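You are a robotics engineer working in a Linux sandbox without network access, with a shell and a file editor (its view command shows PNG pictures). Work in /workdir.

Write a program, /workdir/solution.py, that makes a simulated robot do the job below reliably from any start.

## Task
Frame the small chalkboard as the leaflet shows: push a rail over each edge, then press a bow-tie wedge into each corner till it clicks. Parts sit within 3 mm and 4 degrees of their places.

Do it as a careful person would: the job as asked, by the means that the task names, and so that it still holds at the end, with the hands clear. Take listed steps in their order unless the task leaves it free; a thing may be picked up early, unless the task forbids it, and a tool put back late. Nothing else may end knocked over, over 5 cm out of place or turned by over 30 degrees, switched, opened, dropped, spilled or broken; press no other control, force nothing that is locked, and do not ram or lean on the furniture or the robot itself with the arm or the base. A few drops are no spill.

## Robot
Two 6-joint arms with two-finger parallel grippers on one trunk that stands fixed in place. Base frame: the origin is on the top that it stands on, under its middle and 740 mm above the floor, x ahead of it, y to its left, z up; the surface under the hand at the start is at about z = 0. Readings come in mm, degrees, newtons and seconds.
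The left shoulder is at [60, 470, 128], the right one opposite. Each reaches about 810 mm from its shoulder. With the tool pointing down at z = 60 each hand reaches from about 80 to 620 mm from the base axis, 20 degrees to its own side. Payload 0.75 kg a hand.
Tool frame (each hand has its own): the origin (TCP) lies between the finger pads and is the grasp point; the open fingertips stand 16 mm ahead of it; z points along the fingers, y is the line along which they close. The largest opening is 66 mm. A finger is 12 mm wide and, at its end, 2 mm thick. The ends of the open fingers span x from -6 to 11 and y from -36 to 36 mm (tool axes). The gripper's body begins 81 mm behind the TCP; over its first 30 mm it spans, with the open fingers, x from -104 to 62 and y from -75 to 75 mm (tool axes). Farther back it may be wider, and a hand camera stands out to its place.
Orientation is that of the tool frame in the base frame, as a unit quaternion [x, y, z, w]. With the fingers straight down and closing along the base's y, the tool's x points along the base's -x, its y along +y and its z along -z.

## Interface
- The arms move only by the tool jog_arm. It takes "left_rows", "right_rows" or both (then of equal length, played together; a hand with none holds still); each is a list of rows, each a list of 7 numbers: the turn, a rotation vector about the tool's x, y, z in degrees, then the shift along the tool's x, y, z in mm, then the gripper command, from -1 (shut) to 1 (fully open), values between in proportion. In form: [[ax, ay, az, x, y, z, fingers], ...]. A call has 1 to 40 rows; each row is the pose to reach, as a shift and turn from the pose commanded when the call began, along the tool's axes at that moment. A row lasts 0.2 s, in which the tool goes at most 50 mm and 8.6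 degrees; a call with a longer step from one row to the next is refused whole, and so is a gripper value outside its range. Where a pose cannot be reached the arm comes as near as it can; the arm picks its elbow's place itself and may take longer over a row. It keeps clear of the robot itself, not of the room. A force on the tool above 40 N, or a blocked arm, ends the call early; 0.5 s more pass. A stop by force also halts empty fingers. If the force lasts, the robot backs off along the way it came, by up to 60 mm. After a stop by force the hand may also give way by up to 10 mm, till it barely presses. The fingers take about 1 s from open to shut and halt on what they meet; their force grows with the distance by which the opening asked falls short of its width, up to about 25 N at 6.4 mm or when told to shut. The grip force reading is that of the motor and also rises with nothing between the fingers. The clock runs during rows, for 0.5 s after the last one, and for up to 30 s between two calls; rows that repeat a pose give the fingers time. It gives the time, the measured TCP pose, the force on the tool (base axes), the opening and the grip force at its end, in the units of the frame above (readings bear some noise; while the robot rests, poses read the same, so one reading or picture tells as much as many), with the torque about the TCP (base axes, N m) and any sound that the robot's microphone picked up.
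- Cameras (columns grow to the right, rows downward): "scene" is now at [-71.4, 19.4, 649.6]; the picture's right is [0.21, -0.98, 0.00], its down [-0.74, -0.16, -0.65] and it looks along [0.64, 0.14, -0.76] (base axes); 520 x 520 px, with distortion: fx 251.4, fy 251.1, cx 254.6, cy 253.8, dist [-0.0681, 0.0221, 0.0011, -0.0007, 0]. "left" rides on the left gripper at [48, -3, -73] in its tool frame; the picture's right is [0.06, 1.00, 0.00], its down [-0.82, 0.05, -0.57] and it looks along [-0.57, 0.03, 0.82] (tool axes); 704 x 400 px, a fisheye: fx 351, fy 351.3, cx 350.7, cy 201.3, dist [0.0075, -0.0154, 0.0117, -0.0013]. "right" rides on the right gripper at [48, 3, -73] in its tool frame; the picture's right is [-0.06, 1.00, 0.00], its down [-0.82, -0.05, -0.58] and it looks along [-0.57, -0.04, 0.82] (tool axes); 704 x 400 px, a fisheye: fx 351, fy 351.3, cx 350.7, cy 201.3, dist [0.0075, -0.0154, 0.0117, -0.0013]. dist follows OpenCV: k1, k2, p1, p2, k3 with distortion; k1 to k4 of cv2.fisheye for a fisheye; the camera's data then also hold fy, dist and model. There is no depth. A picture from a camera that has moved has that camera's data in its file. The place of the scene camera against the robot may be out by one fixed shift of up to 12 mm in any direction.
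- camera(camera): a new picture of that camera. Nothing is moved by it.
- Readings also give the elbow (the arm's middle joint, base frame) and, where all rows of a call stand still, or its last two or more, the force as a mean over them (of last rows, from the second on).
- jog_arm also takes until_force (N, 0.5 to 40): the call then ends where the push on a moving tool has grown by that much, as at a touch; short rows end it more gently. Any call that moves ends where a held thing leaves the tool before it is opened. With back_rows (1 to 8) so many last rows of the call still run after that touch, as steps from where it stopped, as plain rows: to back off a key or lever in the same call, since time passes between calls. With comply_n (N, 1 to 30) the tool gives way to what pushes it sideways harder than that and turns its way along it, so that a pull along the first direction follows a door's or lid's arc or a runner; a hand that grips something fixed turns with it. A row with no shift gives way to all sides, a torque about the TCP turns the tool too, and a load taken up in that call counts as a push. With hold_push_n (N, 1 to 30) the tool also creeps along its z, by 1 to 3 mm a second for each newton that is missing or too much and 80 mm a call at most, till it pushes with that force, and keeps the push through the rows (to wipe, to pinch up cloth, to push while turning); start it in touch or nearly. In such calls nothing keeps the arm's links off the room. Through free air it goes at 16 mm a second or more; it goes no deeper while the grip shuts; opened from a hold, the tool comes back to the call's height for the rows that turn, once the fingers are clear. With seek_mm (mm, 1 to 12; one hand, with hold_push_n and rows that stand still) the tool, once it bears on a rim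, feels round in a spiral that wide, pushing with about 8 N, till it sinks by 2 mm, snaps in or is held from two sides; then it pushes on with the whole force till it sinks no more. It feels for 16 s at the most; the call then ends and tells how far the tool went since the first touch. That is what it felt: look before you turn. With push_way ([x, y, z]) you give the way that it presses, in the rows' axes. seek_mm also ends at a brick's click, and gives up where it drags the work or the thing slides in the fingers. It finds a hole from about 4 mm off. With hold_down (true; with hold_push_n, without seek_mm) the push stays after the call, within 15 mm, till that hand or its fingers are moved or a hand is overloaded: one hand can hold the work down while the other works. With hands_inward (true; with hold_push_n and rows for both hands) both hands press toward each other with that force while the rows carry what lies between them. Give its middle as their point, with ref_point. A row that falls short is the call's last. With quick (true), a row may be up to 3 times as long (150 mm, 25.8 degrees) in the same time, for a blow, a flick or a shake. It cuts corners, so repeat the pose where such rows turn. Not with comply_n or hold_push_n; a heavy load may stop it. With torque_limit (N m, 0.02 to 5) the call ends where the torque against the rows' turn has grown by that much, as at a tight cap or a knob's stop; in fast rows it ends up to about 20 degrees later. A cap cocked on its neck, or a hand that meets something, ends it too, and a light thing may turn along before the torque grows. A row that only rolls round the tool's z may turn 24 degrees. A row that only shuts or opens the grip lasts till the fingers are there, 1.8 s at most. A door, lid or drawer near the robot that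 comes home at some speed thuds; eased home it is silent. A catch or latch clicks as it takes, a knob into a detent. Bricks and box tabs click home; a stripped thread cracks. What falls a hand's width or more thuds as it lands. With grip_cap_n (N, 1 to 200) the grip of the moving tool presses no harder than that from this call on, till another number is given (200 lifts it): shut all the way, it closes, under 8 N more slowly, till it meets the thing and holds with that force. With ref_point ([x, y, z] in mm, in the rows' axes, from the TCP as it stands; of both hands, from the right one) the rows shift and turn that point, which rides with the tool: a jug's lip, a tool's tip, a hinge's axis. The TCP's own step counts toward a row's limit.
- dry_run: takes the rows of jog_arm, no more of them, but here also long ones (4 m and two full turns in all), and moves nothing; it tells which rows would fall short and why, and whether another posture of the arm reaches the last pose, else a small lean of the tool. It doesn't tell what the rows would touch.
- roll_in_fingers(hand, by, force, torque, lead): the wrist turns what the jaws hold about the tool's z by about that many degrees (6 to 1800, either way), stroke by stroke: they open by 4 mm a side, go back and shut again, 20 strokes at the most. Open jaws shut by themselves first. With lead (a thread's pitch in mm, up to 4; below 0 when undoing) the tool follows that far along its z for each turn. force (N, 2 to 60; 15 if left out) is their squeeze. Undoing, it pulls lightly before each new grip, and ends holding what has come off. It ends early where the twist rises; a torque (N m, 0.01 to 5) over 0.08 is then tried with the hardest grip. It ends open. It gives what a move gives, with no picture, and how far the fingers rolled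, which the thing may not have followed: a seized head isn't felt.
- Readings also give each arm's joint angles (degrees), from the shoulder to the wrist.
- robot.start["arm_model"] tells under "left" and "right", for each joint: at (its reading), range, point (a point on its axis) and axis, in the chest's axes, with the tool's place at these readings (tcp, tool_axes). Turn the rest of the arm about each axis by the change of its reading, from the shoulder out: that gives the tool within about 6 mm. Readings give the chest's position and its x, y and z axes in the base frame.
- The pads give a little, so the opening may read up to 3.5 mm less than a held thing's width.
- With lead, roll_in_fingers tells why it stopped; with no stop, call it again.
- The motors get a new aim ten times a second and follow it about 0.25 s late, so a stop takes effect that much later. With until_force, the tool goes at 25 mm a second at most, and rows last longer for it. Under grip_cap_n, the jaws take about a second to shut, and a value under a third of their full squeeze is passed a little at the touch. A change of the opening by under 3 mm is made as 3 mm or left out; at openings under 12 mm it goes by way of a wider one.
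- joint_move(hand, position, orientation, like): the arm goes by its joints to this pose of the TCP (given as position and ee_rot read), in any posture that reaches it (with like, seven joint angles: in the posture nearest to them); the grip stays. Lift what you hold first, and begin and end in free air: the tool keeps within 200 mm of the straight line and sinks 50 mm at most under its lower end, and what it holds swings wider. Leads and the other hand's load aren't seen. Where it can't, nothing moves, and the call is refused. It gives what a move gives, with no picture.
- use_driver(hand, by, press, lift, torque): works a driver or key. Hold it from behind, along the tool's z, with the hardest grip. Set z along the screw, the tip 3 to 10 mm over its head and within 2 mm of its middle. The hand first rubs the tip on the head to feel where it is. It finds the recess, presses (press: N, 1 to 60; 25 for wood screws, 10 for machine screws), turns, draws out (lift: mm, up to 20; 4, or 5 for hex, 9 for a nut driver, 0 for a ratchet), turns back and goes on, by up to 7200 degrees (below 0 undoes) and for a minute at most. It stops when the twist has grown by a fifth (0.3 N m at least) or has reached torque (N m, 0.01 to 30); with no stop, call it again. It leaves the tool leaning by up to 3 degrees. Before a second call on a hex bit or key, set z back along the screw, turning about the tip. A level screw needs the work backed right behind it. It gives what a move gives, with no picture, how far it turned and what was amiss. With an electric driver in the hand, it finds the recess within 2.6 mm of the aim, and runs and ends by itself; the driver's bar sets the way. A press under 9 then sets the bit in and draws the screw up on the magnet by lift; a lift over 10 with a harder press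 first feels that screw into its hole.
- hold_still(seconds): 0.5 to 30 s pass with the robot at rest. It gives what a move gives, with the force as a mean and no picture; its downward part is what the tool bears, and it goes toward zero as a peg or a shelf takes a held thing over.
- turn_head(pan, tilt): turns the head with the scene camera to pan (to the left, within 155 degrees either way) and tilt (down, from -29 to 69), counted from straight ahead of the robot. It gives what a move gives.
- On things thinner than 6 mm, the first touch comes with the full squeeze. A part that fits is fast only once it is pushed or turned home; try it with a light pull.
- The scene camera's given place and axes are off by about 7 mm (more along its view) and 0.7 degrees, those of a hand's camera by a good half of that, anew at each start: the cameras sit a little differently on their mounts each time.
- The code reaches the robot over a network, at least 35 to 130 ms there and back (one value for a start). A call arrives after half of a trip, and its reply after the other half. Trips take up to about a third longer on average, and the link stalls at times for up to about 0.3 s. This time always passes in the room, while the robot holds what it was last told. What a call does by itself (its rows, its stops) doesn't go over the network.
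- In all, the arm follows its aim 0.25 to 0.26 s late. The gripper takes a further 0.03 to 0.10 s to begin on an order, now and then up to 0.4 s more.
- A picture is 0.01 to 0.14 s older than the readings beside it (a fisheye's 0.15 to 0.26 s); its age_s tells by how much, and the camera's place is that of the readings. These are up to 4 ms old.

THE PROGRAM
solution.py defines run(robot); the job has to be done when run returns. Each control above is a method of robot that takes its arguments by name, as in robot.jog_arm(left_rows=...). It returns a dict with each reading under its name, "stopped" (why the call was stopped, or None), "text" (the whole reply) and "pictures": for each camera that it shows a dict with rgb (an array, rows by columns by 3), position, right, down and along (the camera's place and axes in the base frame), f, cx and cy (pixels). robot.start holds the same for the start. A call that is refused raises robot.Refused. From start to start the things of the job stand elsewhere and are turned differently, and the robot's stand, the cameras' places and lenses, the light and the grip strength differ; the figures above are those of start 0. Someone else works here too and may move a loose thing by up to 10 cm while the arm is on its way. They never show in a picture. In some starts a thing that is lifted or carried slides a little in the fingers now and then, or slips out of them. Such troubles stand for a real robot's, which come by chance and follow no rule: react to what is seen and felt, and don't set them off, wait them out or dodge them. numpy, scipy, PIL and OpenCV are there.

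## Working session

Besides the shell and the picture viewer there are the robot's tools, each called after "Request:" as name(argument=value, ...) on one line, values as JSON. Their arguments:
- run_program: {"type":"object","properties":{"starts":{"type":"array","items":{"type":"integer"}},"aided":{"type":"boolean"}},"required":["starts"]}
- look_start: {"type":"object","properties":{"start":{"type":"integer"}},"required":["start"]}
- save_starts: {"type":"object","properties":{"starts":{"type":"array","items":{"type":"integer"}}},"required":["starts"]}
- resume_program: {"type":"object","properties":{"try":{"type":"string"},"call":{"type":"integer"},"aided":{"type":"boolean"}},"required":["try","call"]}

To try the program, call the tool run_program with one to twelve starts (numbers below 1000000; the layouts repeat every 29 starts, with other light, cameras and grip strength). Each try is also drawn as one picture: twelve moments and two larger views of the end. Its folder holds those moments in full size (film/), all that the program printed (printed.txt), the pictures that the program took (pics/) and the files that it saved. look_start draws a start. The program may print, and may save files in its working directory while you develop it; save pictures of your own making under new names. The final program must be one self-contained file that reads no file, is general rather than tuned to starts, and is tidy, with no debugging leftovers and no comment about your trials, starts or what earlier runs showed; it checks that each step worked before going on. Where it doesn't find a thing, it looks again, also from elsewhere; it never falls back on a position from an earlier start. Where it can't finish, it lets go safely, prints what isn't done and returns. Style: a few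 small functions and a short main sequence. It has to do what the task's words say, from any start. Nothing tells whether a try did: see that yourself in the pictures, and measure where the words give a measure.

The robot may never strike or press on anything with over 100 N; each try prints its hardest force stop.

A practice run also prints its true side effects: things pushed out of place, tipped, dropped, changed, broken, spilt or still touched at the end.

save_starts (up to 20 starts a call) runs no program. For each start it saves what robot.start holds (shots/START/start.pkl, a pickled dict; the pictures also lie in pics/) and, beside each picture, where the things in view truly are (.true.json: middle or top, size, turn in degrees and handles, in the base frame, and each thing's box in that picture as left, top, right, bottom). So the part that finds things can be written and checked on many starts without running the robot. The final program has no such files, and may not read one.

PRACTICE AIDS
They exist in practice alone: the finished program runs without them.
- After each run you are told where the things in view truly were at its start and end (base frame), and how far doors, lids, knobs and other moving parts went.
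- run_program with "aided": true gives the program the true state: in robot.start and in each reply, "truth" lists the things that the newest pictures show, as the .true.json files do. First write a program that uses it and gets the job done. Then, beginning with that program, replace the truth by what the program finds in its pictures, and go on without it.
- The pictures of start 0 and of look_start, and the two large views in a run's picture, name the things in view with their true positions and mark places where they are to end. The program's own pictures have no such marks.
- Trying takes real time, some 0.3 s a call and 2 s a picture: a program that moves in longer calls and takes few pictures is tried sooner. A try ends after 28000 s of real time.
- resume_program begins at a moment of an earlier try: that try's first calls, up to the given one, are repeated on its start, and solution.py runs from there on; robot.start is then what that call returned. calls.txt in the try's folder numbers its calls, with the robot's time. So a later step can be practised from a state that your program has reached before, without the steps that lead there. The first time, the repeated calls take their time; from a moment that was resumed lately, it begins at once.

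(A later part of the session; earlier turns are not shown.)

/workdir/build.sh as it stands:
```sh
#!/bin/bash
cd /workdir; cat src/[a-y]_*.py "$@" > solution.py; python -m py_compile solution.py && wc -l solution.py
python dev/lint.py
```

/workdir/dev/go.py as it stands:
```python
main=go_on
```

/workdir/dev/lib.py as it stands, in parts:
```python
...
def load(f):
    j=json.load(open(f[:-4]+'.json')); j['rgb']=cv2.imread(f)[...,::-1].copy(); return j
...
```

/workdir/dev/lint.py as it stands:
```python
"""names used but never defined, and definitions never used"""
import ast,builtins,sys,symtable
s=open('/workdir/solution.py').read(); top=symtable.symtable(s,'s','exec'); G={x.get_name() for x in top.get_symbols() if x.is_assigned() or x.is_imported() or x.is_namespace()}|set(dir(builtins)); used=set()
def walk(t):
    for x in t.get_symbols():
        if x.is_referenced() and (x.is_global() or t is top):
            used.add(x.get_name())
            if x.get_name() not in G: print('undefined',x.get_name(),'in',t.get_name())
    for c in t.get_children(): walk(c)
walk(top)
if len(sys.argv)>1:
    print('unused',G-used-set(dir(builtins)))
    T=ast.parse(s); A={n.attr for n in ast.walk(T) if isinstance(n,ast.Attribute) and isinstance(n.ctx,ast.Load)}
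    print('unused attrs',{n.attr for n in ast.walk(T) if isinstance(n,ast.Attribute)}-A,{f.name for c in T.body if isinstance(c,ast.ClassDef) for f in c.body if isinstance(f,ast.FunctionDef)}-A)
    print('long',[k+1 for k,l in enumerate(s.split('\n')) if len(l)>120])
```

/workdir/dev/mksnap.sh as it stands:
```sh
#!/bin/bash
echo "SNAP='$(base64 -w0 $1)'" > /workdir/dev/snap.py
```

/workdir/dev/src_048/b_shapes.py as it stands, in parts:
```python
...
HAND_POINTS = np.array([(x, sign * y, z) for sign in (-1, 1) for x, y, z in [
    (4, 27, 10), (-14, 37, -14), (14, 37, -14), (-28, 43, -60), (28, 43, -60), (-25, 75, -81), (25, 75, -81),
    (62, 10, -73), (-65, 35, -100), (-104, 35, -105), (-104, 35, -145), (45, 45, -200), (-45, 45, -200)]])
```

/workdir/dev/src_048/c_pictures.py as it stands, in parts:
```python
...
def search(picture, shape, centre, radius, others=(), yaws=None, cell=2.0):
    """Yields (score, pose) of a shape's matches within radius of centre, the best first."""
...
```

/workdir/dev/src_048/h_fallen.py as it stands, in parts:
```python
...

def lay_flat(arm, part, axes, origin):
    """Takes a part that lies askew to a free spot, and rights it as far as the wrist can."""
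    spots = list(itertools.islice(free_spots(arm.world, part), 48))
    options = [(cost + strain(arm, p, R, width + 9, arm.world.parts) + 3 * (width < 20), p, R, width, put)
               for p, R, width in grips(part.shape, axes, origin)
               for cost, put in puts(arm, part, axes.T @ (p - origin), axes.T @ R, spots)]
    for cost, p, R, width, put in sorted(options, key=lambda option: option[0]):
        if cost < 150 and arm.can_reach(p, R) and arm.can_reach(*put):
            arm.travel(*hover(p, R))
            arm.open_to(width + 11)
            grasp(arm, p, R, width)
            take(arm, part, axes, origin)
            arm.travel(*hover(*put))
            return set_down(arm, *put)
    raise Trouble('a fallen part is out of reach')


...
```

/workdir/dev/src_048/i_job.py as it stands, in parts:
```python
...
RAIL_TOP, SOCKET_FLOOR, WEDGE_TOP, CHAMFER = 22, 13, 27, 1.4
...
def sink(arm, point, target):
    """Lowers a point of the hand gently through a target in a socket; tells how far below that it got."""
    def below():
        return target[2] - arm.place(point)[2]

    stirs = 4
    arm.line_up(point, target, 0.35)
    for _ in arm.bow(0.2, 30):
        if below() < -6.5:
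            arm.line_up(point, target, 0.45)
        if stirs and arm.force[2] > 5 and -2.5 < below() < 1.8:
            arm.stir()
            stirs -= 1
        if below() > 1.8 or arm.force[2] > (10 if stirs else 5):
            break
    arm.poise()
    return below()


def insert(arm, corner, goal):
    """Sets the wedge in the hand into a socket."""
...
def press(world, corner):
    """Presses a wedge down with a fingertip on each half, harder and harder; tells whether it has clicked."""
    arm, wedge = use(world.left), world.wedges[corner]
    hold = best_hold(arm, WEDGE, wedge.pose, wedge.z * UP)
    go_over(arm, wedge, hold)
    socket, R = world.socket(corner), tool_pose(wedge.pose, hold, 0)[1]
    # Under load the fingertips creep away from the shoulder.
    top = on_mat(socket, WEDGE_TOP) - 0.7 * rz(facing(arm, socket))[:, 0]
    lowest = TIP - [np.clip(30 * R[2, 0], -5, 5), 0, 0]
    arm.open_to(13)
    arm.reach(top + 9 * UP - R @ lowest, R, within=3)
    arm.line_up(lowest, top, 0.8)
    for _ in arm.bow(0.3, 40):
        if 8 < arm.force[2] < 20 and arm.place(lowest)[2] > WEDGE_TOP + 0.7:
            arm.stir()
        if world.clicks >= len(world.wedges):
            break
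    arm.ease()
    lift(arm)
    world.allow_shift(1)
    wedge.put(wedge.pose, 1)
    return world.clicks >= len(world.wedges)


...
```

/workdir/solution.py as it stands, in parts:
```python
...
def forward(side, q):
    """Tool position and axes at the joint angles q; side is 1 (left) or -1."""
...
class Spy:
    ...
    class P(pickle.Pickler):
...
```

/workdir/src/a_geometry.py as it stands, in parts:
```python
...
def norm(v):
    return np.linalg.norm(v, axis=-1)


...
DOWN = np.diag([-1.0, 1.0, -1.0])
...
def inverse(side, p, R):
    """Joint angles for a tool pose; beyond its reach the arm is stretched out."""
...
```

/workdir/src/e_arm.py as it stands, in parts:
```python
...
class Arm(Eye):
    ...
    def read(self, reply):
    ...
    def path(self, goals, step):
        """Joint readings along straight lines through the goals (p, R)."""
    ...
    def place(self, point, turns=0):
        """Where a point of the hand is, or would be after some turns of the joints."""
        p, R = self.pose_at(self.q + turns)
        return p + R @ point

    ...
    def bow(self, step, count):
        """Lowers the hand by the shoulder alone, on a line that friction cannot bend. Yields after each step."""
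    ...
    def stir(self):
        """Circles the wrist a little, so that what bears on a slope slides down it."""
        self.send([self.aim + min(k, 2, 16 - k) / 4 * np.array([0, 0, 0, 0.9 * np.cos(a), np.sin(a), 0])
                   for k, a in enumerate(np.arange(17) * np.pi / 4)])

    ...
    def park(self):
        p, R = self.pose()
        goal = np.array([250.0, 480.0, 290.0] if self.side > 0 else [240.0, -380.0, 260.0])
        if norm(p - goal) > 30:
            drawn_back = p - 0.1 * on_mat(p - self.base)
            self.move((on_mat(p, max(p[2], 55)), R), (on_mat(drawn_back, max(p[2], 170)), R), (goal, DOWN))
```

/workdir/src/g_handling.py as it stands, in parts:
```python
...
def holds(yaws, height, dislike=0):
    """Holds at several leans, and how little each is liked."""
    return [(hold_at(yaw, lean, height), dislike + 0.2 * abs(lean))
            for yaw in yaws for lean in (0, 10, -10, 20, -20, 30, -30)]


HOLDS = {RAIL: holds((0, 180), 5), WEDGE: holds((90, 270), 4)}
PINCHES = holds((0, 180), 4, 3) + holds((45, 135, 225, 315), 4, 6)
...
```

```bash
cd /workdir; cp -r src dev/src_055; python - <<'E'
import sys; sys.path.insert(0,'dev'); from sub import *
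sub('src/e_arm.py',"""        if norm(p - goal) > 30:
            drawn_back""","""        if self.q[2] < 30:
            # On a straight path, an elbow that is nearly stretched may bend the wrong way.
            posture = np.insert(inverse(self.side, goal, DOWN), 2, 0).tolist()
            self.read(self.robot.joint_move(hand=self.name, position=goal.tolist(), orientation=[0, 1, 0, 0],
                                            like=posture))
            self.command = self.reading if self.reply['stopped'] else (goal, DOWN)
        elif norm(p - goal) > 30:
            drawn_back""")
sub('src/i_job.py',"arm.bow(0.2, 30)","arm.bow(0.2, 34)")
sub('src/i_job.py',"-2.5 < below() < 1.8:","-2.5 < below() < 2.5:")
sub('src/i_job.py',"if below() > 1.8 or arm.force[2] > (10 if stirs else 5):","if below() > 4 or arm.force[2] > (10 if stirs and below() < 2.5 else 5):")
sub('src/g_handling.py',"WEDGE: holds((90, 270), 4)}","WEDGE: holds((90, 270), 4.5)}")
sub('src/h_fallen.py',"""        lay_flat(arm, part, axes, origin)
""","""        lay_flat(arm, part, axes, origin)
        part.missed = False
""")
E
grep -n "bow\|sink\|load\|# " runs/055_start27/trace.txt | sed -n '/^5[4-9]/p;/^6[0-4]/p' | cut -c1-330 | head -30
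```

```text
543:809        # stopped in row 3 (left hand): the force on the tool passed its limit at 40 N (the readings are from after the stop); the commanded pose is now the measured one []
544:809      . bow s[2.4 -1.5 31.5] F18 [2.6 -1.7 31.5] F25 [2.7 -1.7 31.6] F20 s[2.8 -1.8 31.6] F22 [2.9 -1.9 31.5] F26 [2.9 -1.9 31.6] F24 [3.0 -2.0 31.5] F28 [3.0 -2.1 31.6] F27 [3.0 -1.9 31.7] F32 [3.2 -2.0 31.7] F38 [3.3 -2.1 31.7] F33 [3.6 -1.9 31.8] F5 n 27
584:869      load [0.82 0.6 ] [-1.35 -0.02  1.32 -0.03 -0.08  0.04] w 26.9
587:871        load [0.89 0.64] [-0.06  0.07  0.13 -0.03 -0.24  0.05] w 26.9
590:872      sink left [ 3.41  0.07 22.18] [461.61 211.48  20.6 ]
594:884        . bow [0.4 -0.3 31.8] F2 [-0.5 0.1 27.8] F1 [-0.4 0.0 27.1] F1 [0.4 -0.7 26.6] F2 [-0.1 -0.2 22.1] F-0 [0.1 -0.3 21.0] F2 [0.8 -0.8 20.5] F1 [0.1 -0.2 18.5] F2 n 8
604:921        # stopped in row 3 (left hand): the force on the tool passed its limit at 40 N (the readings are from after the stop); the commanded pose is now the measured one []
605:921      . bow [1.6 -2.0 31.6] F20 s[1.8 -2.3 31.5] F23 [1.9 -2.4 31.5] F19 s[2.1 -2.6 31.5] F22 [2.1 -2.6 31.5] F25 [2.2 -2.7 31.5] F23 [2.3 -2.7 31.4] F28 [2.6 -2.6 31.3] F36 [2.7 -2.7 31.4] F30 [2.9 -2.8 31.4] F38 [2.9 -2.9 31.4] F32 [3.1 -2.7 31.5] F6 n 26
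613:956        # stopped in row 3 (left hand): the force on the tool passed its limit at 41 N (the readings are from after the stop); the commanded pose is now the measured one []
614:956      . bow [0.1 -0.8 31.6] F18 s[0.4 -1.1 31.5] F20 [0.5 -1.1 31.5] F24 [0.5 -1.2 31.5] F21 [0.6 -1.2 31.5] F27 [0.6 -1.3 31.5] F26 [1.0 -1.2 31.3] F30 [1.0 -1.3 31.3] F25 [1.1 -1.3 31.3] F31 [1.1 -1.4 31.3] F34 [1.2 -1.5 31.3] F35 [1.4 -1.3 31.4] F6 n 27
```

```bash
cd /workdir; python - <<'E'
import glob,re
for f in sorted(glob.glob('runs/0[45]*_start*/trace.txt')):
    L=open(f).read().split('\n'); tag=None
    for i,l in enumerate(L):
        if re.search(r'^\s*\d+\s+press ',l): tag='press'
        if re.search(r'^\s*\d+\s+sink ',l): tag='sink'
        if '. bow' in l and tag=='press':
            v=[(float(z),float(F)) for z,F in re.findall(r' (\S+)\] F(\S+)',l)]
            hi=[z for z,F in v if F>18]
            if hi and max(hi)>27.3: print(f.split('/')[1],l.split()[0],'max z at F>18 %.1f'%max(hi),'end',v[-1],'click' if any('snap' in x for x in L[i-2:i]) else '')
E
```

```text
055_start25 541 max z at F>18 27.6 end (26.8, 23.0) click
055_start27 619 max z at F>18 31.7 end (31.6, 5.0) 
055_start27 657 max z at F>18 31.6 end (31.8, 4.0) 
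055_start27 772 max z at F>18 31.6 end (31.7, 5.0) 
055_start27 809 max z at F>18 31.7 end (31.8, 5.0) 
055_start27 921 max z at F>18 31.6 end (31.5, 6.0) 
055_start27 956 max z at F>18 31.5 end (31.4, 6.0) 
```

```bash
cd /workdir; python - <<'E'
import sys; sys.path.insert(0,'dev'); from sub import *
sub('src/i_job.py',"""        if 8 < arm.force[2] < 20 and arm.place(lowest)[2] > WEDGE_TOP + 0.7:
            arm.stir()
        if world.clicks >= len(world.wedges):
            break
""","""        proud = arm.place(lowest)[2] - WEDGE_TOP
        if 8 < arm.force[2] < 20 and proud > 0.7:
            arm.stir()
        if world.clicks >= len(world.wedges) or arm.force[2] > 20 and proud > 3:
            break
""")
E
dev/mksnap.sh runs/055_start27/549.snap; ./build.sh dev/hooks.py dev/snap.py dev/go.py
```

```text
1738 solution.py
undefined LAST in fit
undefined LAST in measure
undefined LAST in ms
undefined LAST in lmbase64: runs/055_start27/549.snap: No such file or directory
```

Request:
resume_program(try="055_start27", call=549)

```text
start 27: the program crashed; ended at 1032 s after 0 calls; force stops 0; side effects: none; picture: runs/056_start27/film.png
truly, at the start (base frame, mm): grooved frame rail middle [313.0, 454.0, 11.0], turned 170.0 degrees; grooved frame rail middle [225.0, -17.0, 11.0], turned 10.0 degrees; grooved frame rail middle [425.0, -160.0, 11.0], turned 4.0 degrees; grooved frame rail middle [370.0, 354.0, 11.0], turned -173.0 degrees; bow-tie wedge middle [395.0, 529.0, 7.0], turned -3.0 degrees; bow-tie wedge middle [349.0, 272.0, 7.0], turned -153.0 degrees; bow-tie wedge middle [568.0, -222.0, 7.0], turned 13.0 degrees; bow-tie wedge middle [405.0, -45.0, 7.0], turned 141.0 degrees; small lettered chalkboard middle [360.0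, 125.0, 8.0], turned -90.0 degrees; pumpkin rib middle [300.0, -349.0, 67.0], turned 90.0 degrees; pumpkin rib middle [365.0, -349.0, 67.0], turned 90.0 degrees; frame leaflet middle [616.0, 110.0, 133.0], turned -91.0 degrees; pumpkin rib middle [430.0, -349.0, 67.0], turned 90.0 degrees
truly, at the end (base frame, mm): grooved frame rail middle [358.0, 219.0, 11.0], turned -180.0 degrees; grooved frame rail middle [267.0, 125.0, 11.0], turned -89.0 degrees; grooved frame rail middle [360.0, 34.0, 11.0], turned 1.0 degrees; grooved frame rail middle [452.0, 127.0, 11.0], turned 90.0 degrees; bow-tie wedge middle [270.0, 35.0, 20.0], turned -89.0 degrees; bow-tie wedge middle [450.0, 37.0, 20.0], turned 1.0 degrees; bow-tie wedge middle [568.0, -222.0, 7.0], turned 13.0 degrees; bow-tie wedge middle [189.0, -9.0, 7.0], turned -134.0 degrees; pumpkin rib middle [300.0, -349.0, 67.0], turned 90.0 degrees; small lettered chalkboard middle [359.0, 127.0, 8.0], turned -90.0 degrees; pumpkin rib middle [365.0, -349.0, 67.0], turned 90.0 degrees; pumpkin rib middle [430.0, -349.0, 67.0], turned 90.0 degrees; slotted oak stand middle [365.0, -535.0, 64.0], turned -90.0 degrees; frame leaflet middle [616.0, 110.0, 133.0], turned -91.0 degrees; pumpkin leaflet middle [619.0, -535.0, 133.0], turned -90.0 degrees
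cpu 0.53864655 calls 0 pics 0
Traceback (most recent call last):
  File "solution.py", line 1735, in run
    try: (globals().get('main') or _run)(Spy(robot))
         ~~~~~~~~~~~~~~~~~~~~~~~~~~~~~~~^^^^^^^^^^^^
  File "solution.py", line 1730, in go_on
    world=unsnap(robot); steps=[(f,e) for f in('fit_rail','fit_wedge') for e in EDGES]
  File "solution.py", line 1717, in unsnap
    W,NCALL[0]=U(io.BytesIO(zlib.decompress(base64.b64decode(SNAP)))).load(); W.room.free=np.float32(W.room.free)
                            ~~~~~~~~~~~~~~~^^^^^^^^^^^^^^^^^^^^^^^^
zlib.error: Error -5 while decompressing data: incomplete or truncated stream
```

```bash
cd /workdir; ls runs/055_start27/*.snap; grep -n "SNAP\|fit_wedge\|insert\|sink\|press\|fetch" runs/055_start27/trace.txt | cut -c1-150 | head -60
```

```text
runs/055_start27/134.snap
runs/055_start27/184.snap
runs/055_start27/24.snap
runs/055_start27/259.snap
runs/055_start27/406.snap
runs/055_start27/478.snap
runs/055_start27/68.snap
9: 24  SNAP 24
15: 27      fetch  R[231. -22.   9.] ([256.37 120.87 270.05]) 0 (left right)
53: 68  SNAP 68
59: 71      fetch  R[ 432. -163.    3.] ([364.93  13.34  -0.19]) 0 (left right)
108:134  SNAP 134
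114:137      fetch  R[372. 350. 186.] ([471.54 125.15  90.49]) 0 (left right)
154:184  SNAP 184
160:187      fetch  W[351. 269.  72.] () 0 ()
183:205      fetch  R[315. 449. 171.] ([363.3  229.98 180.51]) 0 (left right)
227:259  SNAP 259
228:259  fit_wedge  270
252:292    fetch  W[396. 524.  48.] ([274.22  32.44 -44.45] [274.22  32.44 135.55]) 16 (left)
263:304    insert left 270 [274.22  32.44 -44.45]
267:305      !! insert Trouble('a part slipped out of the fingers')
268:305    !! fit_wedge Trouble('a part slipped out of the fingers')
290:343  fit_wedge  270
296:351    fetch  W[199.44  53.04  90.27] ([273.78  32.24 -44.42] [273.78  32.24 135.58]) 16 (left)
307:364    insert left 270 [273.78  32.24 -44.42]
312:368      sink left [ 3.61  0.14 20.91] [273.62  32.12  20.6 ]
319:385    press  270
329:406  SNAP 406
330:406  fit_wedge  0
350:430    fetch  W[198.4  -13.13 120.11] ([454.83  34.94  45.79] [454.83  34.94 225.79]) 16 (left)
360:441    insert left 0 [454.83  34.94 225.79]
365:444      sink left [ 4.35  0.14 21.62] [454.98  34.58  20.6 ]
371:460    press  0
380:478  SNAP 478
381:478  fit_wedge  90
387:485    fetch  W[408. -49.  12.] ([453.8  215.51 135.02] [453.8  215.51 315.02]) 16 (left)
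398:497    insert left 90 [453.8  215.51 135.02]
403:501      sink left [ 2.52  0.2  25.18] [453.69 214.36  20.6 ]
407:510        !! sink Trouble('a part slipped out of the fingers')
408:510      !! insert Trouble('a part slipped out of the fingers')
409:510    !! fit_wedge Trouble('a part slipped out of the fingers')
431:549  fit_wedge  90
437:556    fetch  W[194.   -13.36  90.4 ] ([453.66 215.55 135.38] [453.66 215.55 315.38]) 16 (left)
447:567    insert left 90 [453.66 215.55 135.38]
452:570      sink left [ 2.4   0.08 22.09] [453.57 215.53  20.6 ]
457:586    press  90
467:621    press  90
477:659    !! fit_wedge Trouble('a wedge did not click')
499:698  fit_wedge  90
505:705    fetch  W[200.25 -13.01 121.78] ([458.38 213.91 134.73] [458.38 213.91 314.73]) 16 (left)
516:717    insert left 90 [458.38 213.91 134.73]
521:720      sink left [ 3.34  0.05 20.93] [457.96 213.71  20.6 ]
526:737    press  90
536:774    press  90
546:811    !! fit_wedge Trouble('a wedge did not click')
569:851  fit_wedge  90
575:858    fetch  W[200.19 -12.44 120.31] ([461.63 211.35 133.82] [461.63 211.35 313.82]) 16 (left)
585:869    insert left 90 [461.63 211.35 133.82]
590:872      sink left [ 3.41  0.07 22.18] [461.61 211.48  20.6 ]
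597:887    press  90
607:923    press  90
616:958    !! fit_wedge Trouble('a wedge did not click')
638:997  fit_wedge  90
644:1004    fetch  W[197.91 -12.59 -59.85] ([464.74 209.04 132.83] [464.74 209.04 312.83]) 16 (left)
654:1015    insert left 90 [464.74 209.04 132.83]
659:1019      sink left [ 4.74  0.06 22.35] [464.79 209.12  20.6 ]
665:1043    press  90
```

```bash
cd /workdir; dev/mksnap.sh runs/055_start27/478.snap; ./build.sh dev/hooks.py dev/snap.py dev/go.py
```

```text
1738 solution.py
undefined LAST in fit
undefined LAST in measure
undefined LAST in ms
undefined LAST in lm
```

Request:
resume_program(try="055_start27", call=478)

```text
start 27: the program ran to its end; ended at 1210 s after 192 calls; force stops 0; side effects: none; picture: runs/057_start27/film.png
truly, at the start (base frame, mm): grooved frame rail middle [313.0, 454.0, 11.0], turned 170.0 degrees; grooved frame rail middle [225.0, -17.0, 11.0], turned 10.0 degrees; grooved frame rail middle [425.0, -160.0, 11.0], turned 4.0 degrees; grooved frame rail middle [370.0, 354.0, 11.0], turned -173.0 degrees; bow-tie wedge middle [395.0, 529.0, 7.0], turned -3.0 degrees; bow-tie wedge middle [349.0, 272.0, 7.0], turned -153.0 degrees; bow-tie wedge middle [568.0, -222.0, 7.0], turned 13.0 degrees; bow-tie wedge middle [405.0, -45.0, 7.0], turned 141.0 degrees; small lettered chalkboard middle [360.0, 125.0, 8.0], turned -90.0 degrees; pumpkin rib middle [300.0, -349.0, 67.0], turned 90.0 degrees; pumpkin rib middle [365.0, -349.0, 67.0], turned 90.0 degrees; frame leaflet middle [616.0, 110.0, 133.0], turned -91.0 degrees; pumpkin rib middle [430.0, -349.0, 67.0], turned 90.0 degrees
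truly, at the end (base frame, mm): grooved frame rail middle [359.0, 218.0, 11.0], turned -180.0 degrees; grooved frame rail middle [268.0, 126.0, 11.0], turned -90.0 degrees; grooved frame rail middle [360.0, 34.0, 11.0], turned 0.0 degrees; grooved frame rail middle [452.0, 127.0, 11.0], turned 90.0 degrees; bow-tie wedge middle [270.0, 36.0, 20.0], turned -90.0 degrees; bow-tie wedge middle [450.0, 37.0, 20.0], turned 0.0 degrees; bow-tie wedge middle [269.0, 216.0, 20.0], turned -180.0 degrees; bow-tie wedge middle [449.0, 217.0, 20.0], turned -90.0 degrees; pumpkin rib middle [300.0, -349.0, 67.0], turned 90.0 degrees; pumpkin rib middle [365.0, -349.0, 67.0], turned 90.0 degrees; pumpkin rib middle [430.0, -349.0, 67.0], turned 90.0 degrees; slotted oak stand middle [365.0, -535.0, 64.0], turned -90.0 degrees; lantern roof middle [285.0, 672.0, 34.0], turned -88.0 degrees; carrying ring middle [150.0, 730.0, 24.0], turned -60.0 degrees; grooved corner post middle [310.0, 800.0, 70.0], turned 0.0 degrees; grooved corner post middle [380.0, 800.0, 70.0], turned 90.0 degrees
The chalkboard is framed.
cpu 6.897154707 calls 670 pics 23
```

```bash
cd /workdir; grep -v "\. move" runs/057_start27/trace.txt | cut -c1-260 | sed -n '1,90p'
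```

```text
478  SNAP 478
478  fit_wedge  90
478    close_corner  90
482         gaps [ 1.75 -0.68  0.15] [0.89 0.15 0.68] [-0.45 -0.92  0.31] [-2.91 -2.39 -1.13] share 1.00
482    survey 
485      board 0.55 [9. 0.] -0.5
485     -> B[364.13 125.56   0.47] R[272.42 122.38 -89.05] R[365.16  33.4    0.8 ] R[456.41 125.93  90.13] R[ 363.24  217.88 -180.18] W[274.02  32.29 -44.16] W[ 455.92   34.36 -133.71] W[408. -49.  12.] W[ 573. -226.   60.] 0.7s
485    fetch  W[408. -49.  12.] ([453.72 215.76 134.97] [453.72 215.76 314.97]) 16 (left)
485      easiest ((4.00 left [ 0.    8.85 21.66]y90l-20s0 [453.72 215.76 134.97]) (36.45 left [ 0.    8.85 21.66]y90l-20s0 [453.72 215.76 314.97]) (4.30 left [ 0.    1.34 24.4 ]y-90l20s0 [453.72 215.76 134.97]) (4.30 left [ 0.    1.34 24.4 ]y-90l20s0 [453.72 2
487       -> (left [ 0.    8.85 21.66]y90l-20s0 [453.72 215.76 134.97]) 0.0s
489      look left W[408. -49.  12.]
490        measure True [0.95 0.97] W[408.56 -48.41   5.5 ] jit 0.23 0.07
490       -> True 0.2s
490      grasp left [407.71 -39.59  21.66] y96l-20s0 28 3
496      load [0.94 0.85] [-0.61  0.11  3.36 -0.01 -0.6   0.01] w 26.9
496    insert left 90 [453.72 215.76 134.97]
496      carry left [453.72 215.76 134.97] 22
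499        load [0.88 0.81] [-0.67  0.16  1.5  -0.03 -0.42  0.08] w 26.9
499         gaps [0.13 0.01 0.43] [-0.83  0.27  0.05] [-0.43 -0.84  0.42] [-2.12 -0.27 -0.9 ] share 1.00
500      sink left [ 1.92  0.19 25.55] [454.21 213.9   20.6 ]
505        . lined up 5 [0.1 0.0 33.8]
518        . bow [0.2 -0.2 33.0] F2 [0.0 -0.1 29.7] F-0 [-0.2 -0.0 28.5] F1 [0.0 -0.3 27.7] F1 [-0.3 0.0 24.4] F1 [-0.1 -0.2 23.9] F3 [0.0 -0.8 23.8] F3 [-0.1 -0.4 22.4] F4 [-0.0 -0.3 22.4] F4 [0.0 -0.3 22.3] F9 s[0.5 -0.7 17.0] F2 [0.2 -0.4 16.5] F2 n 13
519       -> 4.00 0.1s
519      release left 13
521    press  90
524      look left W[453.75 214.27 134.87]
525        measure True [0.94 1.  ] W[454.   215.12 135.26] jit 0.13 0.06
525       -> True 0.2s
528      . lined up 1 [-0.6 -0.3 37.4]
542        #  ['heard: snap']
542      . bow [-0.3 -0.6 33.1] F2 [-0.9 -0.1 28.3] F-0 [-0.4 -0.3 27.6] F1 [-0.6 -0.2 24.4] F2 [-0.0 -0.6 24.2] F6 [0.1 -0.6 24.2] F6 [0.1 -0.6 24.0] F12 [0.2 -0.6 24.0] F11 [0.2 -0.6 23.9] F14 [0.3 -0.7 23.8] F14 [0.4 -0.8 23.8] F17 [0.5 -1.1 23.1] F21 n 14
544  SNAP 544
544  fit_wedge  180
544    close_corner  180
548         gaps [ 0.21 -0.33  0.32] [-0.72  0.19  0.04] [ 0.16 -0.39  0.35] [-2.34  0.06 -0.71] share 1.00
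548      steer  R[271.72 122.06 -89.31] -58 
551        look left R[271.72 122.06 -89.31]
552          measure True [0.97 0.94] R[271.64 121.67 -89.32] jit 0.16 0.06 [ 1.1  -0.65  0.32] [ 0.04 -1.07  0.47] [ 0.1  -0.93  0.01] [-0.72 -0.34 -0.17]
552         -> True 0.2s
552        grasp left [270.99 175.67  30.4 ] y-89l0s0 36
557        measure True [1.01 1.  ] R[272.41 121.21 -89.96] jit 0.16 0.06 [ 1.57  0.12 -0.33] [ 0.03 -1.28  0.51] [ 0.08 -0.92  0.02] [-0.43  0.04 -0.24]
560        look left R[272.41 121.21 -89.96]
561          measure True [0.99 0.99] R[272.72 121.18 -89.99] jit 0.12 0.04 [ 1.62  0.44 -0.35] [ 0.05 -1.64  0.64] [ 0.08 -0.84  0.07] [-0.7  -0.04 -0.22]
561         -> True 0.2s
565         gaps [-1.37  0.5  -1.05] [-0.61 -0.1   0.72] [ 0.62 -1.31  0.63] [-1.08 -1.85 -0.3 ] share 1.00
565      steer  R[ 363.96  215.26 -180.38] 58 
568        look left R[ 363.96  215.26 -180.38]
569          measure True [0.99 0.97] R[ 364.55  215.47 -180.03] jit 0.18 0.04 [ 1.01  0.74 -0.23] [ 0.92 -0.51  0.67] [ 1.23 -1.14  0.19] [-0.82 -0.85 -0.11]
569         -> True 0.2s
569        grasp left [302.55 215.5   30.4 ] y180l0s0 36
574        measure True [0.97 0.93] R[363.89 215.24 179.75] jit 0.18 0.04 [ 1.48  0.72 -0.22] [ 0.9  -0.75  0.71] [ 1.22 -1.12  0.21] [-0.14 -0.61 -0.34]
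577        . nudge [-0.01 -1.32  0.84] got [ 0.06 -1.57  0.09] 0.81 lead [-0.14 -0.44  0.4 ] F [ 0.3  0.1 -0.1]
578        measure True [0.96 0.86] R[ 363.9   213.78 -179.52] jit 0.17 0.04 [ 1.89  0.56 -0.09] [ 0.89 -0.83  0.72] [ 1.22 -1.11  0.21] [-0.15  0.85  0.39]
581        look left R[ 363.9   213.78 -179.52]
582          measure True [1.01 1.  ] R[ 364.24  214.1  -179.49] jit 0.05 0.01 [ 1.77  0.46 -0.03] [ 0.89 -0.93  0.76] [ 1.22 -1.12  0.21] [-0.49  0.54  0.42]
582         -> True 0.2s
586         gaps [-0.66  0.19 -0.61] [-1.1  -0.27  0.47] [-0.22 -0.57 -0.34] [-0.31 -0.42  0.48] share 1.00
586    survey 
589      board 0.53 [9. 3.] -0.4
589     -> B[364.8  122.42   0.37] R[272.47 121.51 -89.94] R[364.92  29.97   0.67] R[457.15 124.    90.2 ] R[ 364.27  214.88 -179.45] W[273.99  32.28 -44.13] W[ 455.81   34.09 -133.66] W[453.86 214.98 135.29] W[ 573. -226.   60.] 0.7s
589    fetch  W[ 573. -226.   60.] ([ 274.33  211.77 -134.7 ] [274.33 211.77  45.3 ]) 16 (left)
589      easiest () W[ 573. -226.   60.] 16 14
589       -> None 0.0s
589      detours  W[ 573. -226.   60.] ([ 274.33  211.77 -134.7 ] [274.33 211.77  45.3 ]) 16
589       -> <24> 0.0s
589      easiest <24> W[ 573. -226.   60.] 16 150
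591       -> (right [-0.   -1.35 23.69]y-90l10s0 [198  20   0]) 0.0s
593      look right W[ 573. -226.   60.]
594        measure True [0.99 0.97] W[ 570.69 -227.21   58.32] jit 0.01 0.00
594       -> True 0.2s
594      grasp right [ 571.84 -227.92   23.69] y-32l10s0 28 3
600      load [1.   0.88] [-0.59 -0.15  1.5  -0.06 -0.02  0.08] w 26.9
600      carry right [198  20   0] 0
602        load [1. 1.] [-0.04 -0.14  0.08 -0.06 -0.04  0.08] w 26.9
602      set_down right [198.16  19.58  22.63] y-90l10s-0
604        release right
606      look right W[198.05  19.52   0.08]
607        measure True [0.98 1.  ] W[198.28  19.99   0.27] jit 0.04 0.02
607       -> True 0.2s
607      easiest <24> W[198.28  19.99   0.27] 16 14
610       -> (left [ 0.   4.  22.4]y90l0s0 [ 274.33  211.77 -134.7 ]) 0.0s
612      look left W[198.28  19.99   0.27]
613        measure True [0.92 0.81] W[198.26  19.66   0.46] jit 0.15 0.07
613       -> True 0.2s
613      grasp left [198.23  23.66  22.4 ] y90l0s0 28 3
619      load [0.85 0.42] [-0.05  0.11  3.23  0.01 -0.18 -0.01] w 26.9
619    insert left 180 [ 274.33  211.77 -134.7 ]
619      carry left [ 274.33  211.77 -134.7 ] 22
621        load [1. 1.] [-0.01  0.11  1.99 -0.02 -0.39  0.02] w 26.9
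621         gaps [-1.61 -0.31 -0.79] [-0.41 -0.67  0.64] [ 0.35 -1.46  0.01] [-0.4  -0.5   0.13] share 1.00
```

```bash
cd /workdir; grep -n "right\|#\|!!\|survey\|-> B" runs/055_start20/trace.txt | cut -c1-220 | head -50; ls runs/055_start20 runs/055_start20/film
```

```text
12: 24      survey 
14: 27       -> B[308.07 174.21   0.7 ] R[276.  14. 342.] R[261. 347. 183.] R[321. -88. 354.] R[312. 422. 183.] W[ 207. -172.   24.] W[ 489. -121.  108.] W[420. 500.  84.] W[273. 503. 156.] 3.3s
15: 27      fetch  R[276.  14. 342.] ([202.07 172.92 270.7 ]) 0 (left right)
57: 71      survey 
59: 74       -> B[310.1  173.84   1.07] R[218.02 172.41 -88.96] R[261. 347. 183.] R[321. -88. 354.] R[312. 422. 183.] W[ 207. -172.   24.] W[ 489. -121.  108.] W[420. 500.  84.] W[273. 503. 156.] 3.2s
60: 74      fetch  R[321. -88. 354.] ([312.07  67.86   1.07]) 0 (left right)
62: 74          calibrate right
66: 87         -> (right [-10.91   0.    21.  ]y180l-30s0 [312.07  67.86   1.07]) 0.9s
67: 89        look right R[321. -88. 354.]
70: 90        grasp right [309.3  -89.66  21.  ] y175l-30s0 36 3
74: 96      carry right [312.07  67.86   1.07] 0
77: 98      set_down right [300.02  67.49  21.22] y-180l-30s-0
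80:100        release right
81:102      look right R[310.84  68.33   0.6 ]
107:130      survey 
109:135       -> B[308.77 177.43   1.1 ] R[216.33 174.23 -88.69] R[309.77  85.73   0.96] R[261. 347. 183.] R[312. 422. 183.] W[ 207. -172.   24.] W[ 489. -121.  108.] W[420. 500.  84.] W[ 612. -256.   12.] 3.7s
110:135      fetch  R[261. 347. 183.] ([414.75 179.46  91.1 ]) 0 (left right)
156:180      survey 
158:185       -> B[308.03 177.67   1.23] R[217.07 174.66 -89.17] R[309.79  86.31   0.81] R[400.18 179.65  91.  ] R[312. 422. 183.] W[ 207. -172.   24.] W[ 489. -121.  108.] W[420. 500.  84.] W[ 633. -250.   12.] 3.4s
159:185      fetch  R[312. 422. 183.] ([305.75 283.64 181.23]) 0 (left right)
216:251    survey 
218:254     -> B[308.5  176.51   0.81] R[216.62 174.48 -89.27] R[310.18  84.3    0.89] R[400.38 178.69  90.9 ] R[ 306.93  268.73 -179.39] W[ 207. -172.   24.] W[ 489. -121.  108.] W[420. 500.  84.] W[273. 503. 156.] 0.6s
267:372        #  ['heard: snap']
295:408    survey 
297:411     -> B[308.43 175.     0.8 ] R[216.69 173.08 -89.13] R[310.08  82.61   1.18] R[400.86 176.57  90.72] R[ 306.86  268.82 -179.33] W[221.54  85.2  -44.56] W[ 207. -172.   24.] W[ 489. -121.  108.] W[420. 500.  84.
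329:479        #  ['heard: snap']
336:485    survey 
338:488     -> B[308.53 175.44   0.84] R[217.03 172.72 -89.13] R[310.44  82.93   1.17] R[400.5  177.27  90.81] R[ 306.7   268.35 -179.36] W[221.41  84.83 -44.56] W[399.96  86.64  46.09] W[ 207. -172.   24.] W[ 489. -121.
345:490       -> (right [-8.85  0.   21.16]y180l-20s0 [198 -12  30]) 0.0s
346:492      look right W[ 489. -121.  108.]
349:493      grasp right [ 491.14 -133.     21.16] y-69l-20s0 23 13
352:500      set_down right [190.58 -16.96  21.23] y-150l-20s0
355:502        release right
356:504      look right W[199.64 -11.69  29.87]
388:564        #  ['heard: snap']
411:591    survey 
413:594     -> B[308.7  175.62   1.17] R[216.14 172.84 -89.13] R[310.57  83.31   1.48] R[403.11 177.71  90.16] R[ 306.45  267.92 -178.28] W[221.49  85.13 -44.54] W[400.09  86.8   46.11] W[396.71 267.53 135.56] W[ 207. -1
441:651        #  ['heard: snap']
runs/055_start20:
130.snap
180.snap
225.snap
24.snap
374.snap
481.snap
566.snap
71.snap
calls.txt
film
film.png
log.pkl
mov.pkl
pics
printed.txt
snd.pkl
solution.py
trace.txt

runs/055_start20/film:
00_0s.png
01_51s.png
02_96s.png
03_134s.png
04_214s.png
05_301s.png
06_424s.png
07_558s.png
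08_696s.png
09_783s.png
10_950s.png
11_1153s.png
```

View /workdir/runs/055_start20/film.png

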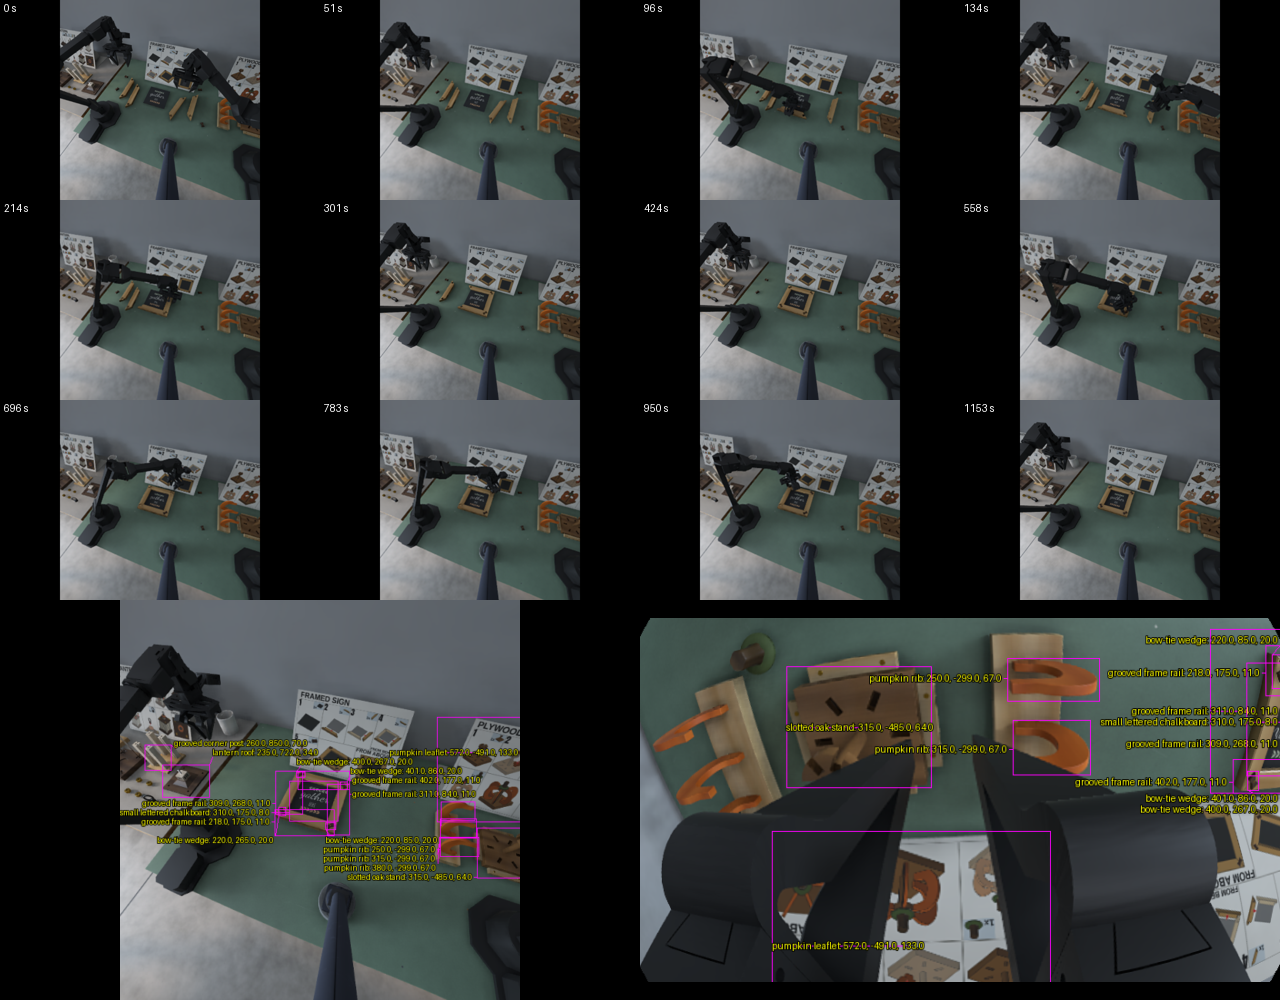

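```bash
cd /workdir; cat src/b_shapes.py | sed -n '55,85p'; ./build.sh >/dev/null; python - <<'E'
import pickle,numpy as np
from solution import *
np.set_printoptions(precision=0,suppress=True,linewidth=200)
M=pickle.load(open('runs/055_start20/mov.pkl','rb'))
for m in M:
    if m['arm']!='right': continue
    qs=[m['q0']]+m['goals']; best=(-1e9,)
    for a,b in zip(qs,qs[1:]):
        pa,pb=forward(-1,a)[0],forward(-1,b)[0]
        for k in np.linspace(0,1,20):
            R=forward(-1,a+(b-a)*k)[1]; p=pa+(pb-pa)*k; P=p+HAND_POINTS@R.T
            d=norm(np.c_[np.maximum(0,520+P[:,2]*.35-P[:,0]),np.maximum(0,P[:,1]+335),np.maximum(0,P[:,2]-266)])
            if -d.min()>best[0]: best=(-d.min(),p,P[d.argmin()])
    print(m['call'],m['tag'],[forward(-1,q)[0] for q in qs[-1:]],'%.0f'%-best[0],best[1],best[2],m['F'])
E
```

```text
    return [[end * x, y, 22] for x, y, _ in (shifted(np.array([90, 2, 135]), *c) for c in corners)]


def wedge_half(end):
    """Corners of one half of a wedge, which is chamfered above and below."""
    return [[end * x, sign * (4.97 + x * 0.29 - inset), z] for z, inset in ((0, 1.4), (1.4, 0), (12.7, 0), (14, 1.3))
            for x in (0, 14.05 - inset) for sign in (-1, 1)]


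def finger_tip(sign, width):
    """Corners of the last 30 mm of a finger, in the tool frame."""
    return [[x, sign * (width / 2 + y), z]
            for xs, ys, z in [((9.1, -0.8), (-0.56, 1.06), 16), ((14.4, -14.1), (3.56, 16.5), -14)]
            for x in xs for y in ys]


RAIL_PROFILE = [(-18, 0), (18, 0), (18, 19.8), (15.8, 22), (-15.8, 22), (-18, 19.8)]
BOARD = Shape('slate', [list(itertools.product((-80, 80), (-80, 80), (6, 10)))], 5,
              [(-80, -80), (80, -80), (80, 80), (-80, 80)])
RAIL = Shape('brown', [[(end * (92 - y), y, z) for end in (-1, 1) for y, z in RAIL_PROFILE]], 4,
             [(-110, -18), (110, -18), (74, 18), (-74, 18)], [pocket_rim(1), pocket_rim(-1)])
POCKETS = [RAIL.only(RAIL.is_rim & (end * RAIL.points[:, 0] > 0)) for end in (1, -1)]
WEDGE = Shape('walnut', [wedge_half(1), wedge_half(-1)], 1.5,
              [(-14, -9), (0, -5), (14, -9), (14, 9), (0, 5), (-14, 9)])
FINGERS = Shape('dark', [finger_tip(sign, 66) for sign in (-1, 1)], 2)
TIP = np.array([4.0, 0.0, 17.9])
HAND_POINTS = np.array([(x, sign * y, z) for sign in (-1, 1) for x, y, z in [
    (4, 27, 10), (-14, 37, -14), (14, 37, -14), (-28, 43, -60), (28, 43, -60), (-25, 75, -81), (25, 75, -81),
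    (62, 10, -73), (-65, 35, -100), (-104, 35, -105), (-104, 35, -145), (45, 45, -200), (-45, 45, -200)]])


1  [array([ 240., -380.,  260.])] 302 [ 250. -255.  242.] [ 354. -289.  347.] [-1. -1. -0.]
78 calibrate [array([233., -34., 204.])] 321 [ 238. -382.  260.] [ 342. -418.  365.] [-0. -1. -3.]
81 calibrate [array([182.,  68., 185.])] 396 [232. -35. 204.] [ 279. -120.  262.] [0. 3. 2.]
84 calibrate [array([334.,   9., 185.])] 351 [334.   9. 185.] [ 393. -104.  351.] [0. 0. 0.]
88 fetch [array([294., -84.,  66.])] 328 [294. -84.  66.] [ 302. -112.   61.] [-1. -3. -1.]
91 grasp [array([310., -88.,  42.])] 307 [310. -88.  42.] [ 318. -116.   36.] [-1. -0. -0.]
92 grasp [array([310., -88.,  22.])] 302 [310. -88.  22.] [ 318. -116.   16.] [-0.  2.  2.]
95 fetch [array([293., -86.,  67.])] 303 [310. -87.  22.] [ 318. -115.   17.] [ 0.  1. -2.]
97 carry [array([285.,  68.,  67.])] 327 [292. -86.  66.] [ 300. -113.   61.] [0. 6. 0.]
99 set_down [array([301.,  68.,  48.])] 434 [301.  68.  48.] [286.  -4. 134.] [ 1.  0. -2.]
100 set_down [array([301.,  69.,  20.])] 428 [301.  69.  20.] [286.  -4. 106.] [-1.  4.  6.]
102 release [array([285.,  68.,  63.])] 427 [302.  68.  17.] [286.  -4. 104.] [1. 3. 0.]
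104 steer [array([ 241., -382.,  260.])] 311 [ 243. -340.  250.] [ 348. -326.  359.] [1. 1. 1.]
491 fetch [array([ 495., -142.,   65.])] 72 [ 495. -142.   65.] [ 580. -263.  170.] [-1. -0. -0.]
494 grasp [array([ 490., -134.,   37.])] 72 [ 495. -142.   68.] [ 580. -263.  173.] [-0. -1. -1.]
495 grasp [array([ 490., -134.,   17.])] 69 [ 490. -134.   17.] [ 519. -281.  121.] [1. 1. 1.]
498 fetch [array([ 495., -146.,   65.])] 68 [ 491. -134.   17.] [ 520. -281.  120.] [4. 2. 0.]
500 fetch [array([182., -20.,  68.])] 68 [ 496. -145.   63.] [ 526. -292.  166.] [-0. -2. -2.]
501 set_down [array([193., -15.,  47.])] 427 [193. -15.  47.] [228. -76. 135.] [ 1. -3. -2.]
502 set_down [array([192., -15.,  19.])] 419 [192. -15.  19.] [228. -76. 107.] [-1. -0. 11.]
504 release [array([183., -20.,  65.])] 419 [193. -14.  17.] [228. -76. 105.] [0. 2. 0.]
506 easiest [array([ 241., -382.,  260.])] 317 [ 238. -365.  255.] [ 345. -369.  363.] [-0.  0.  0.]
```

```bash
cd /workdir; python - <<'E'
import json,glob
for f in glob.glob('shots/20/pics/*scene*.true.json'):
    d=json.load(open(f))
    for t in (d if isinstance(d,list) else d.get('things',d)):
        if 'leaflet' in str(t): print(t)
E
cat dev/t51.py; sed -n 338,356p runs/055_start20/trace.txt | cut -c1-250
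```

```text
{'name': 'frame leaflet', 'centre': [544.0, 127.0, 133.0], 'size': [420.0, 193.0, 265.0], 'yaw': -91.0, 'tilt': 0, 'foot_top_z': [0.0, 265.0], 'box': [220, 106, 386, 241]}
from lib import *
import sys
ims=[]
for p in sys.argv[1:]:
    W=unsnap('/workdir/runs/'+p)
    F=W.room.free
    h=(F<0).sum(0)*10
    im=cv2.applyColorMap(np.uint8(h*255/300),cv2.COLORMAP_JET)
    im=cv2.resize(im,None,fx=3,fy=3,interpolation=cv2.INTER_NEAREST)
    g=W.room.grid[0,0]
    for q in W.parts:
        for x in q.points(): cv2.circle(im,np.int32((x[:2]-g)/5*3+1),0,(255,255,255))
    ims.append(im)
cv2.imwrite('m1.png',np.hstack(ims))
488     -> B[308.53 175.44   0.84] R[217.03 172.72 -89.13] R[310.44  82.93   1.17] R[400.5  177.27  90.81] R[ 306.7   268.35 -179.36] W[221.41  84.83 -44.56] W[399.96  86.64  46.09] W[ 207. -172.   24.] W[ 489. -121.  108.] 0.7s
488    fetch  W[ 489. -121.  108.] ([396.97 267.29 135.72] [396.97 267.29 315.72]) 16 (left)
488      easiest () W[ 489. -121.  108.] 16 14
488       -> None 0.0s
488      detours  W[ 489. -121.  108.] ([396.97 267.29 135.72] [396.97 267.29 315.72]) 16
488       -> <42> 0.0s
488      easiest <42> W[ 489. -121.  108.] 16 150
490       -> (right [-8.85  0.   21.16]y180l-20s0 [198 -12  30]) 0.0s
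492      look right W[ 489. -121.  108.]
493        measure True [0.81 0.75] W[ 487.94 -124.75  111.24] jit 0.01 0.00
493       -> True 0.2s
493      grasp right [ 491.14 -133.     21.16] y-69l-20s0 23 13
494        . move True z 41.2 miss [-0.54  0.61 -0.32] [-0.02  0.62  0.05] F [-0.4 -1.3 -0.9]
495        . move True z 21.2 miss [ 0.17  0.06 -0.34] [ 0.19 -0.11 -0.01] F [0.7 0.6 1.2]
500      set_down right [190.58 -16.96  21.23] y-150l-20s0
501        . move True z 48.2 miss [ 1.19 -0.36 -0.31] [-0.32 -0.28 -0.09] F [ 0.9 -2.6 -1.5]
502        . move True z 20.2 miss [ 1.5   0.32 -0.29] [ 0.03 -0.33 -0.13] F [-0.7 -0.5 11.2]
502        release right
504      look right W[199.64 -11.69  29.87]
```

```bash
cd /workdir/dev; python t51.py 055_start20/481.snap; python - <<'E'
import cv2,numpy as np,glob
a=cv2.imread('m1.png')
fs=sorted(glob.glob('../runs/055_start20/pics/*scene.png')); print(fs[-6:])
b=cv2.resize(cv2.imread([f for f in fs if 480<=int(f.split('/')[-1].split('_')[0])<=490][0] if any(480<=int(f.split('/')[-1].split('_')[0])<=490 for f in fs) else fs[-2]),(840,840))
for x,y in [(580,-263),(520,-281),(569,-485),(569,-275)]:
    cv2.circle(a,(int((x-340+700)/5*3),int((y-130+700)/5*3)),3,(255,255,255),-1)
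cv2.imwrite('m1.png',np.hstack([cv2.resize(a,(840,840)),b]))
E
```

```text
['../runs/055_start20/pics/215_scene.png', '../runs/055_start20/pics/217_scene.png', '../runs/055_start20/pics/292_scene.png', '../runs/055_start20/pics/458_scene.png', '../runs/055_start20/pics/538_scene.png', '../runs/055_start20/pics/647_scene.png']
```

View /workdir/dev/m1.png

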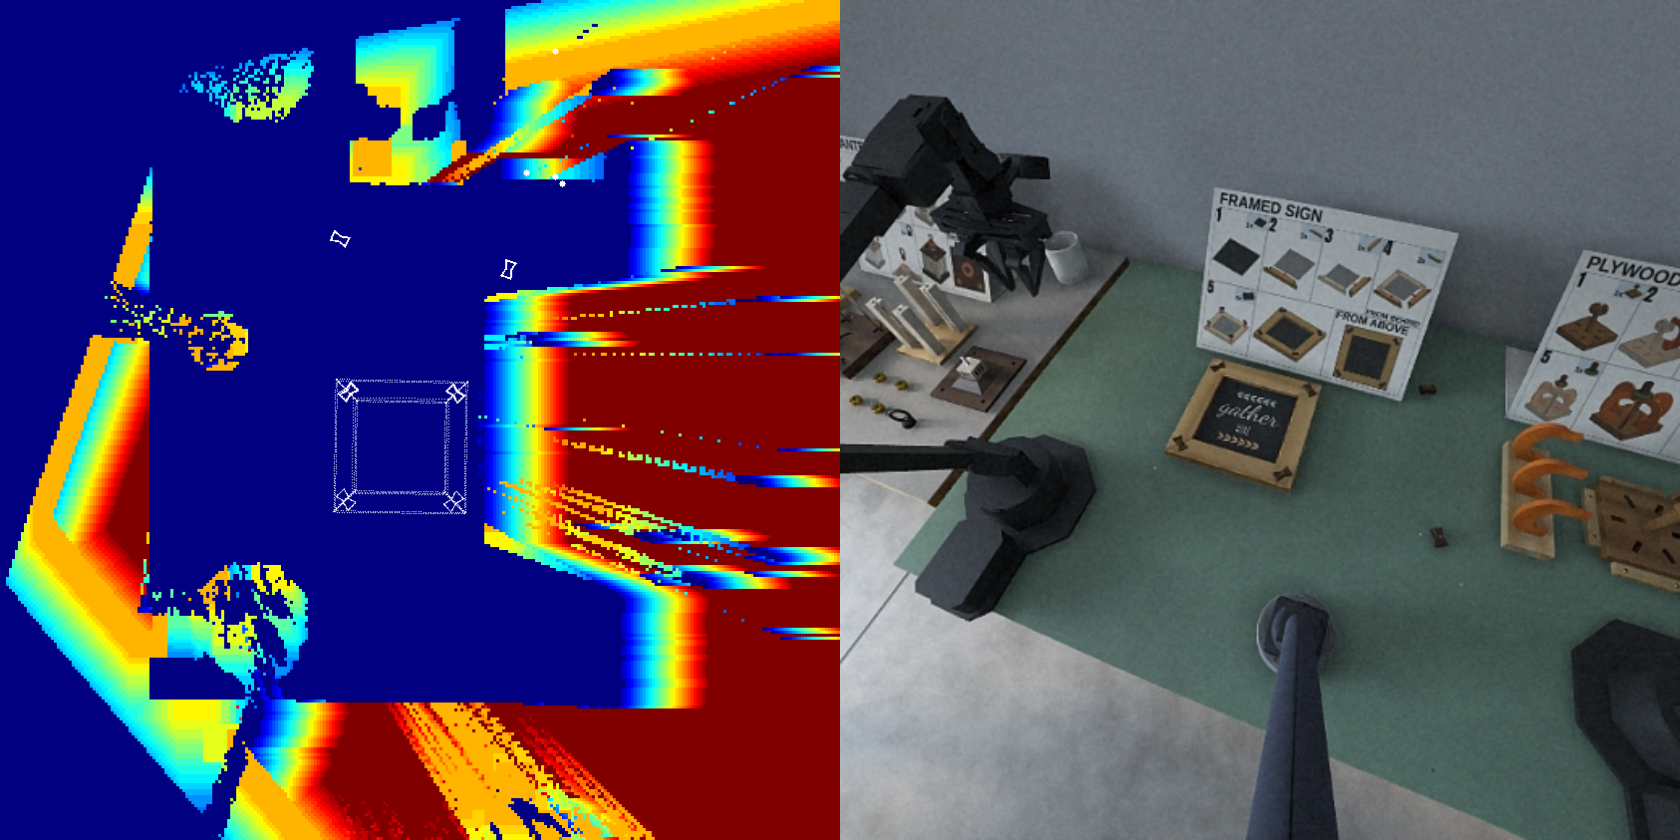

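```bash
cd /workdir; ./build.sh dev/hooks.py
```

```text
1736 solution.py
undefined LAST in fit
undefined LAST in measure
undefined LAST in ms
undefined LAST in lm
undefined SNAP in unsnap
```

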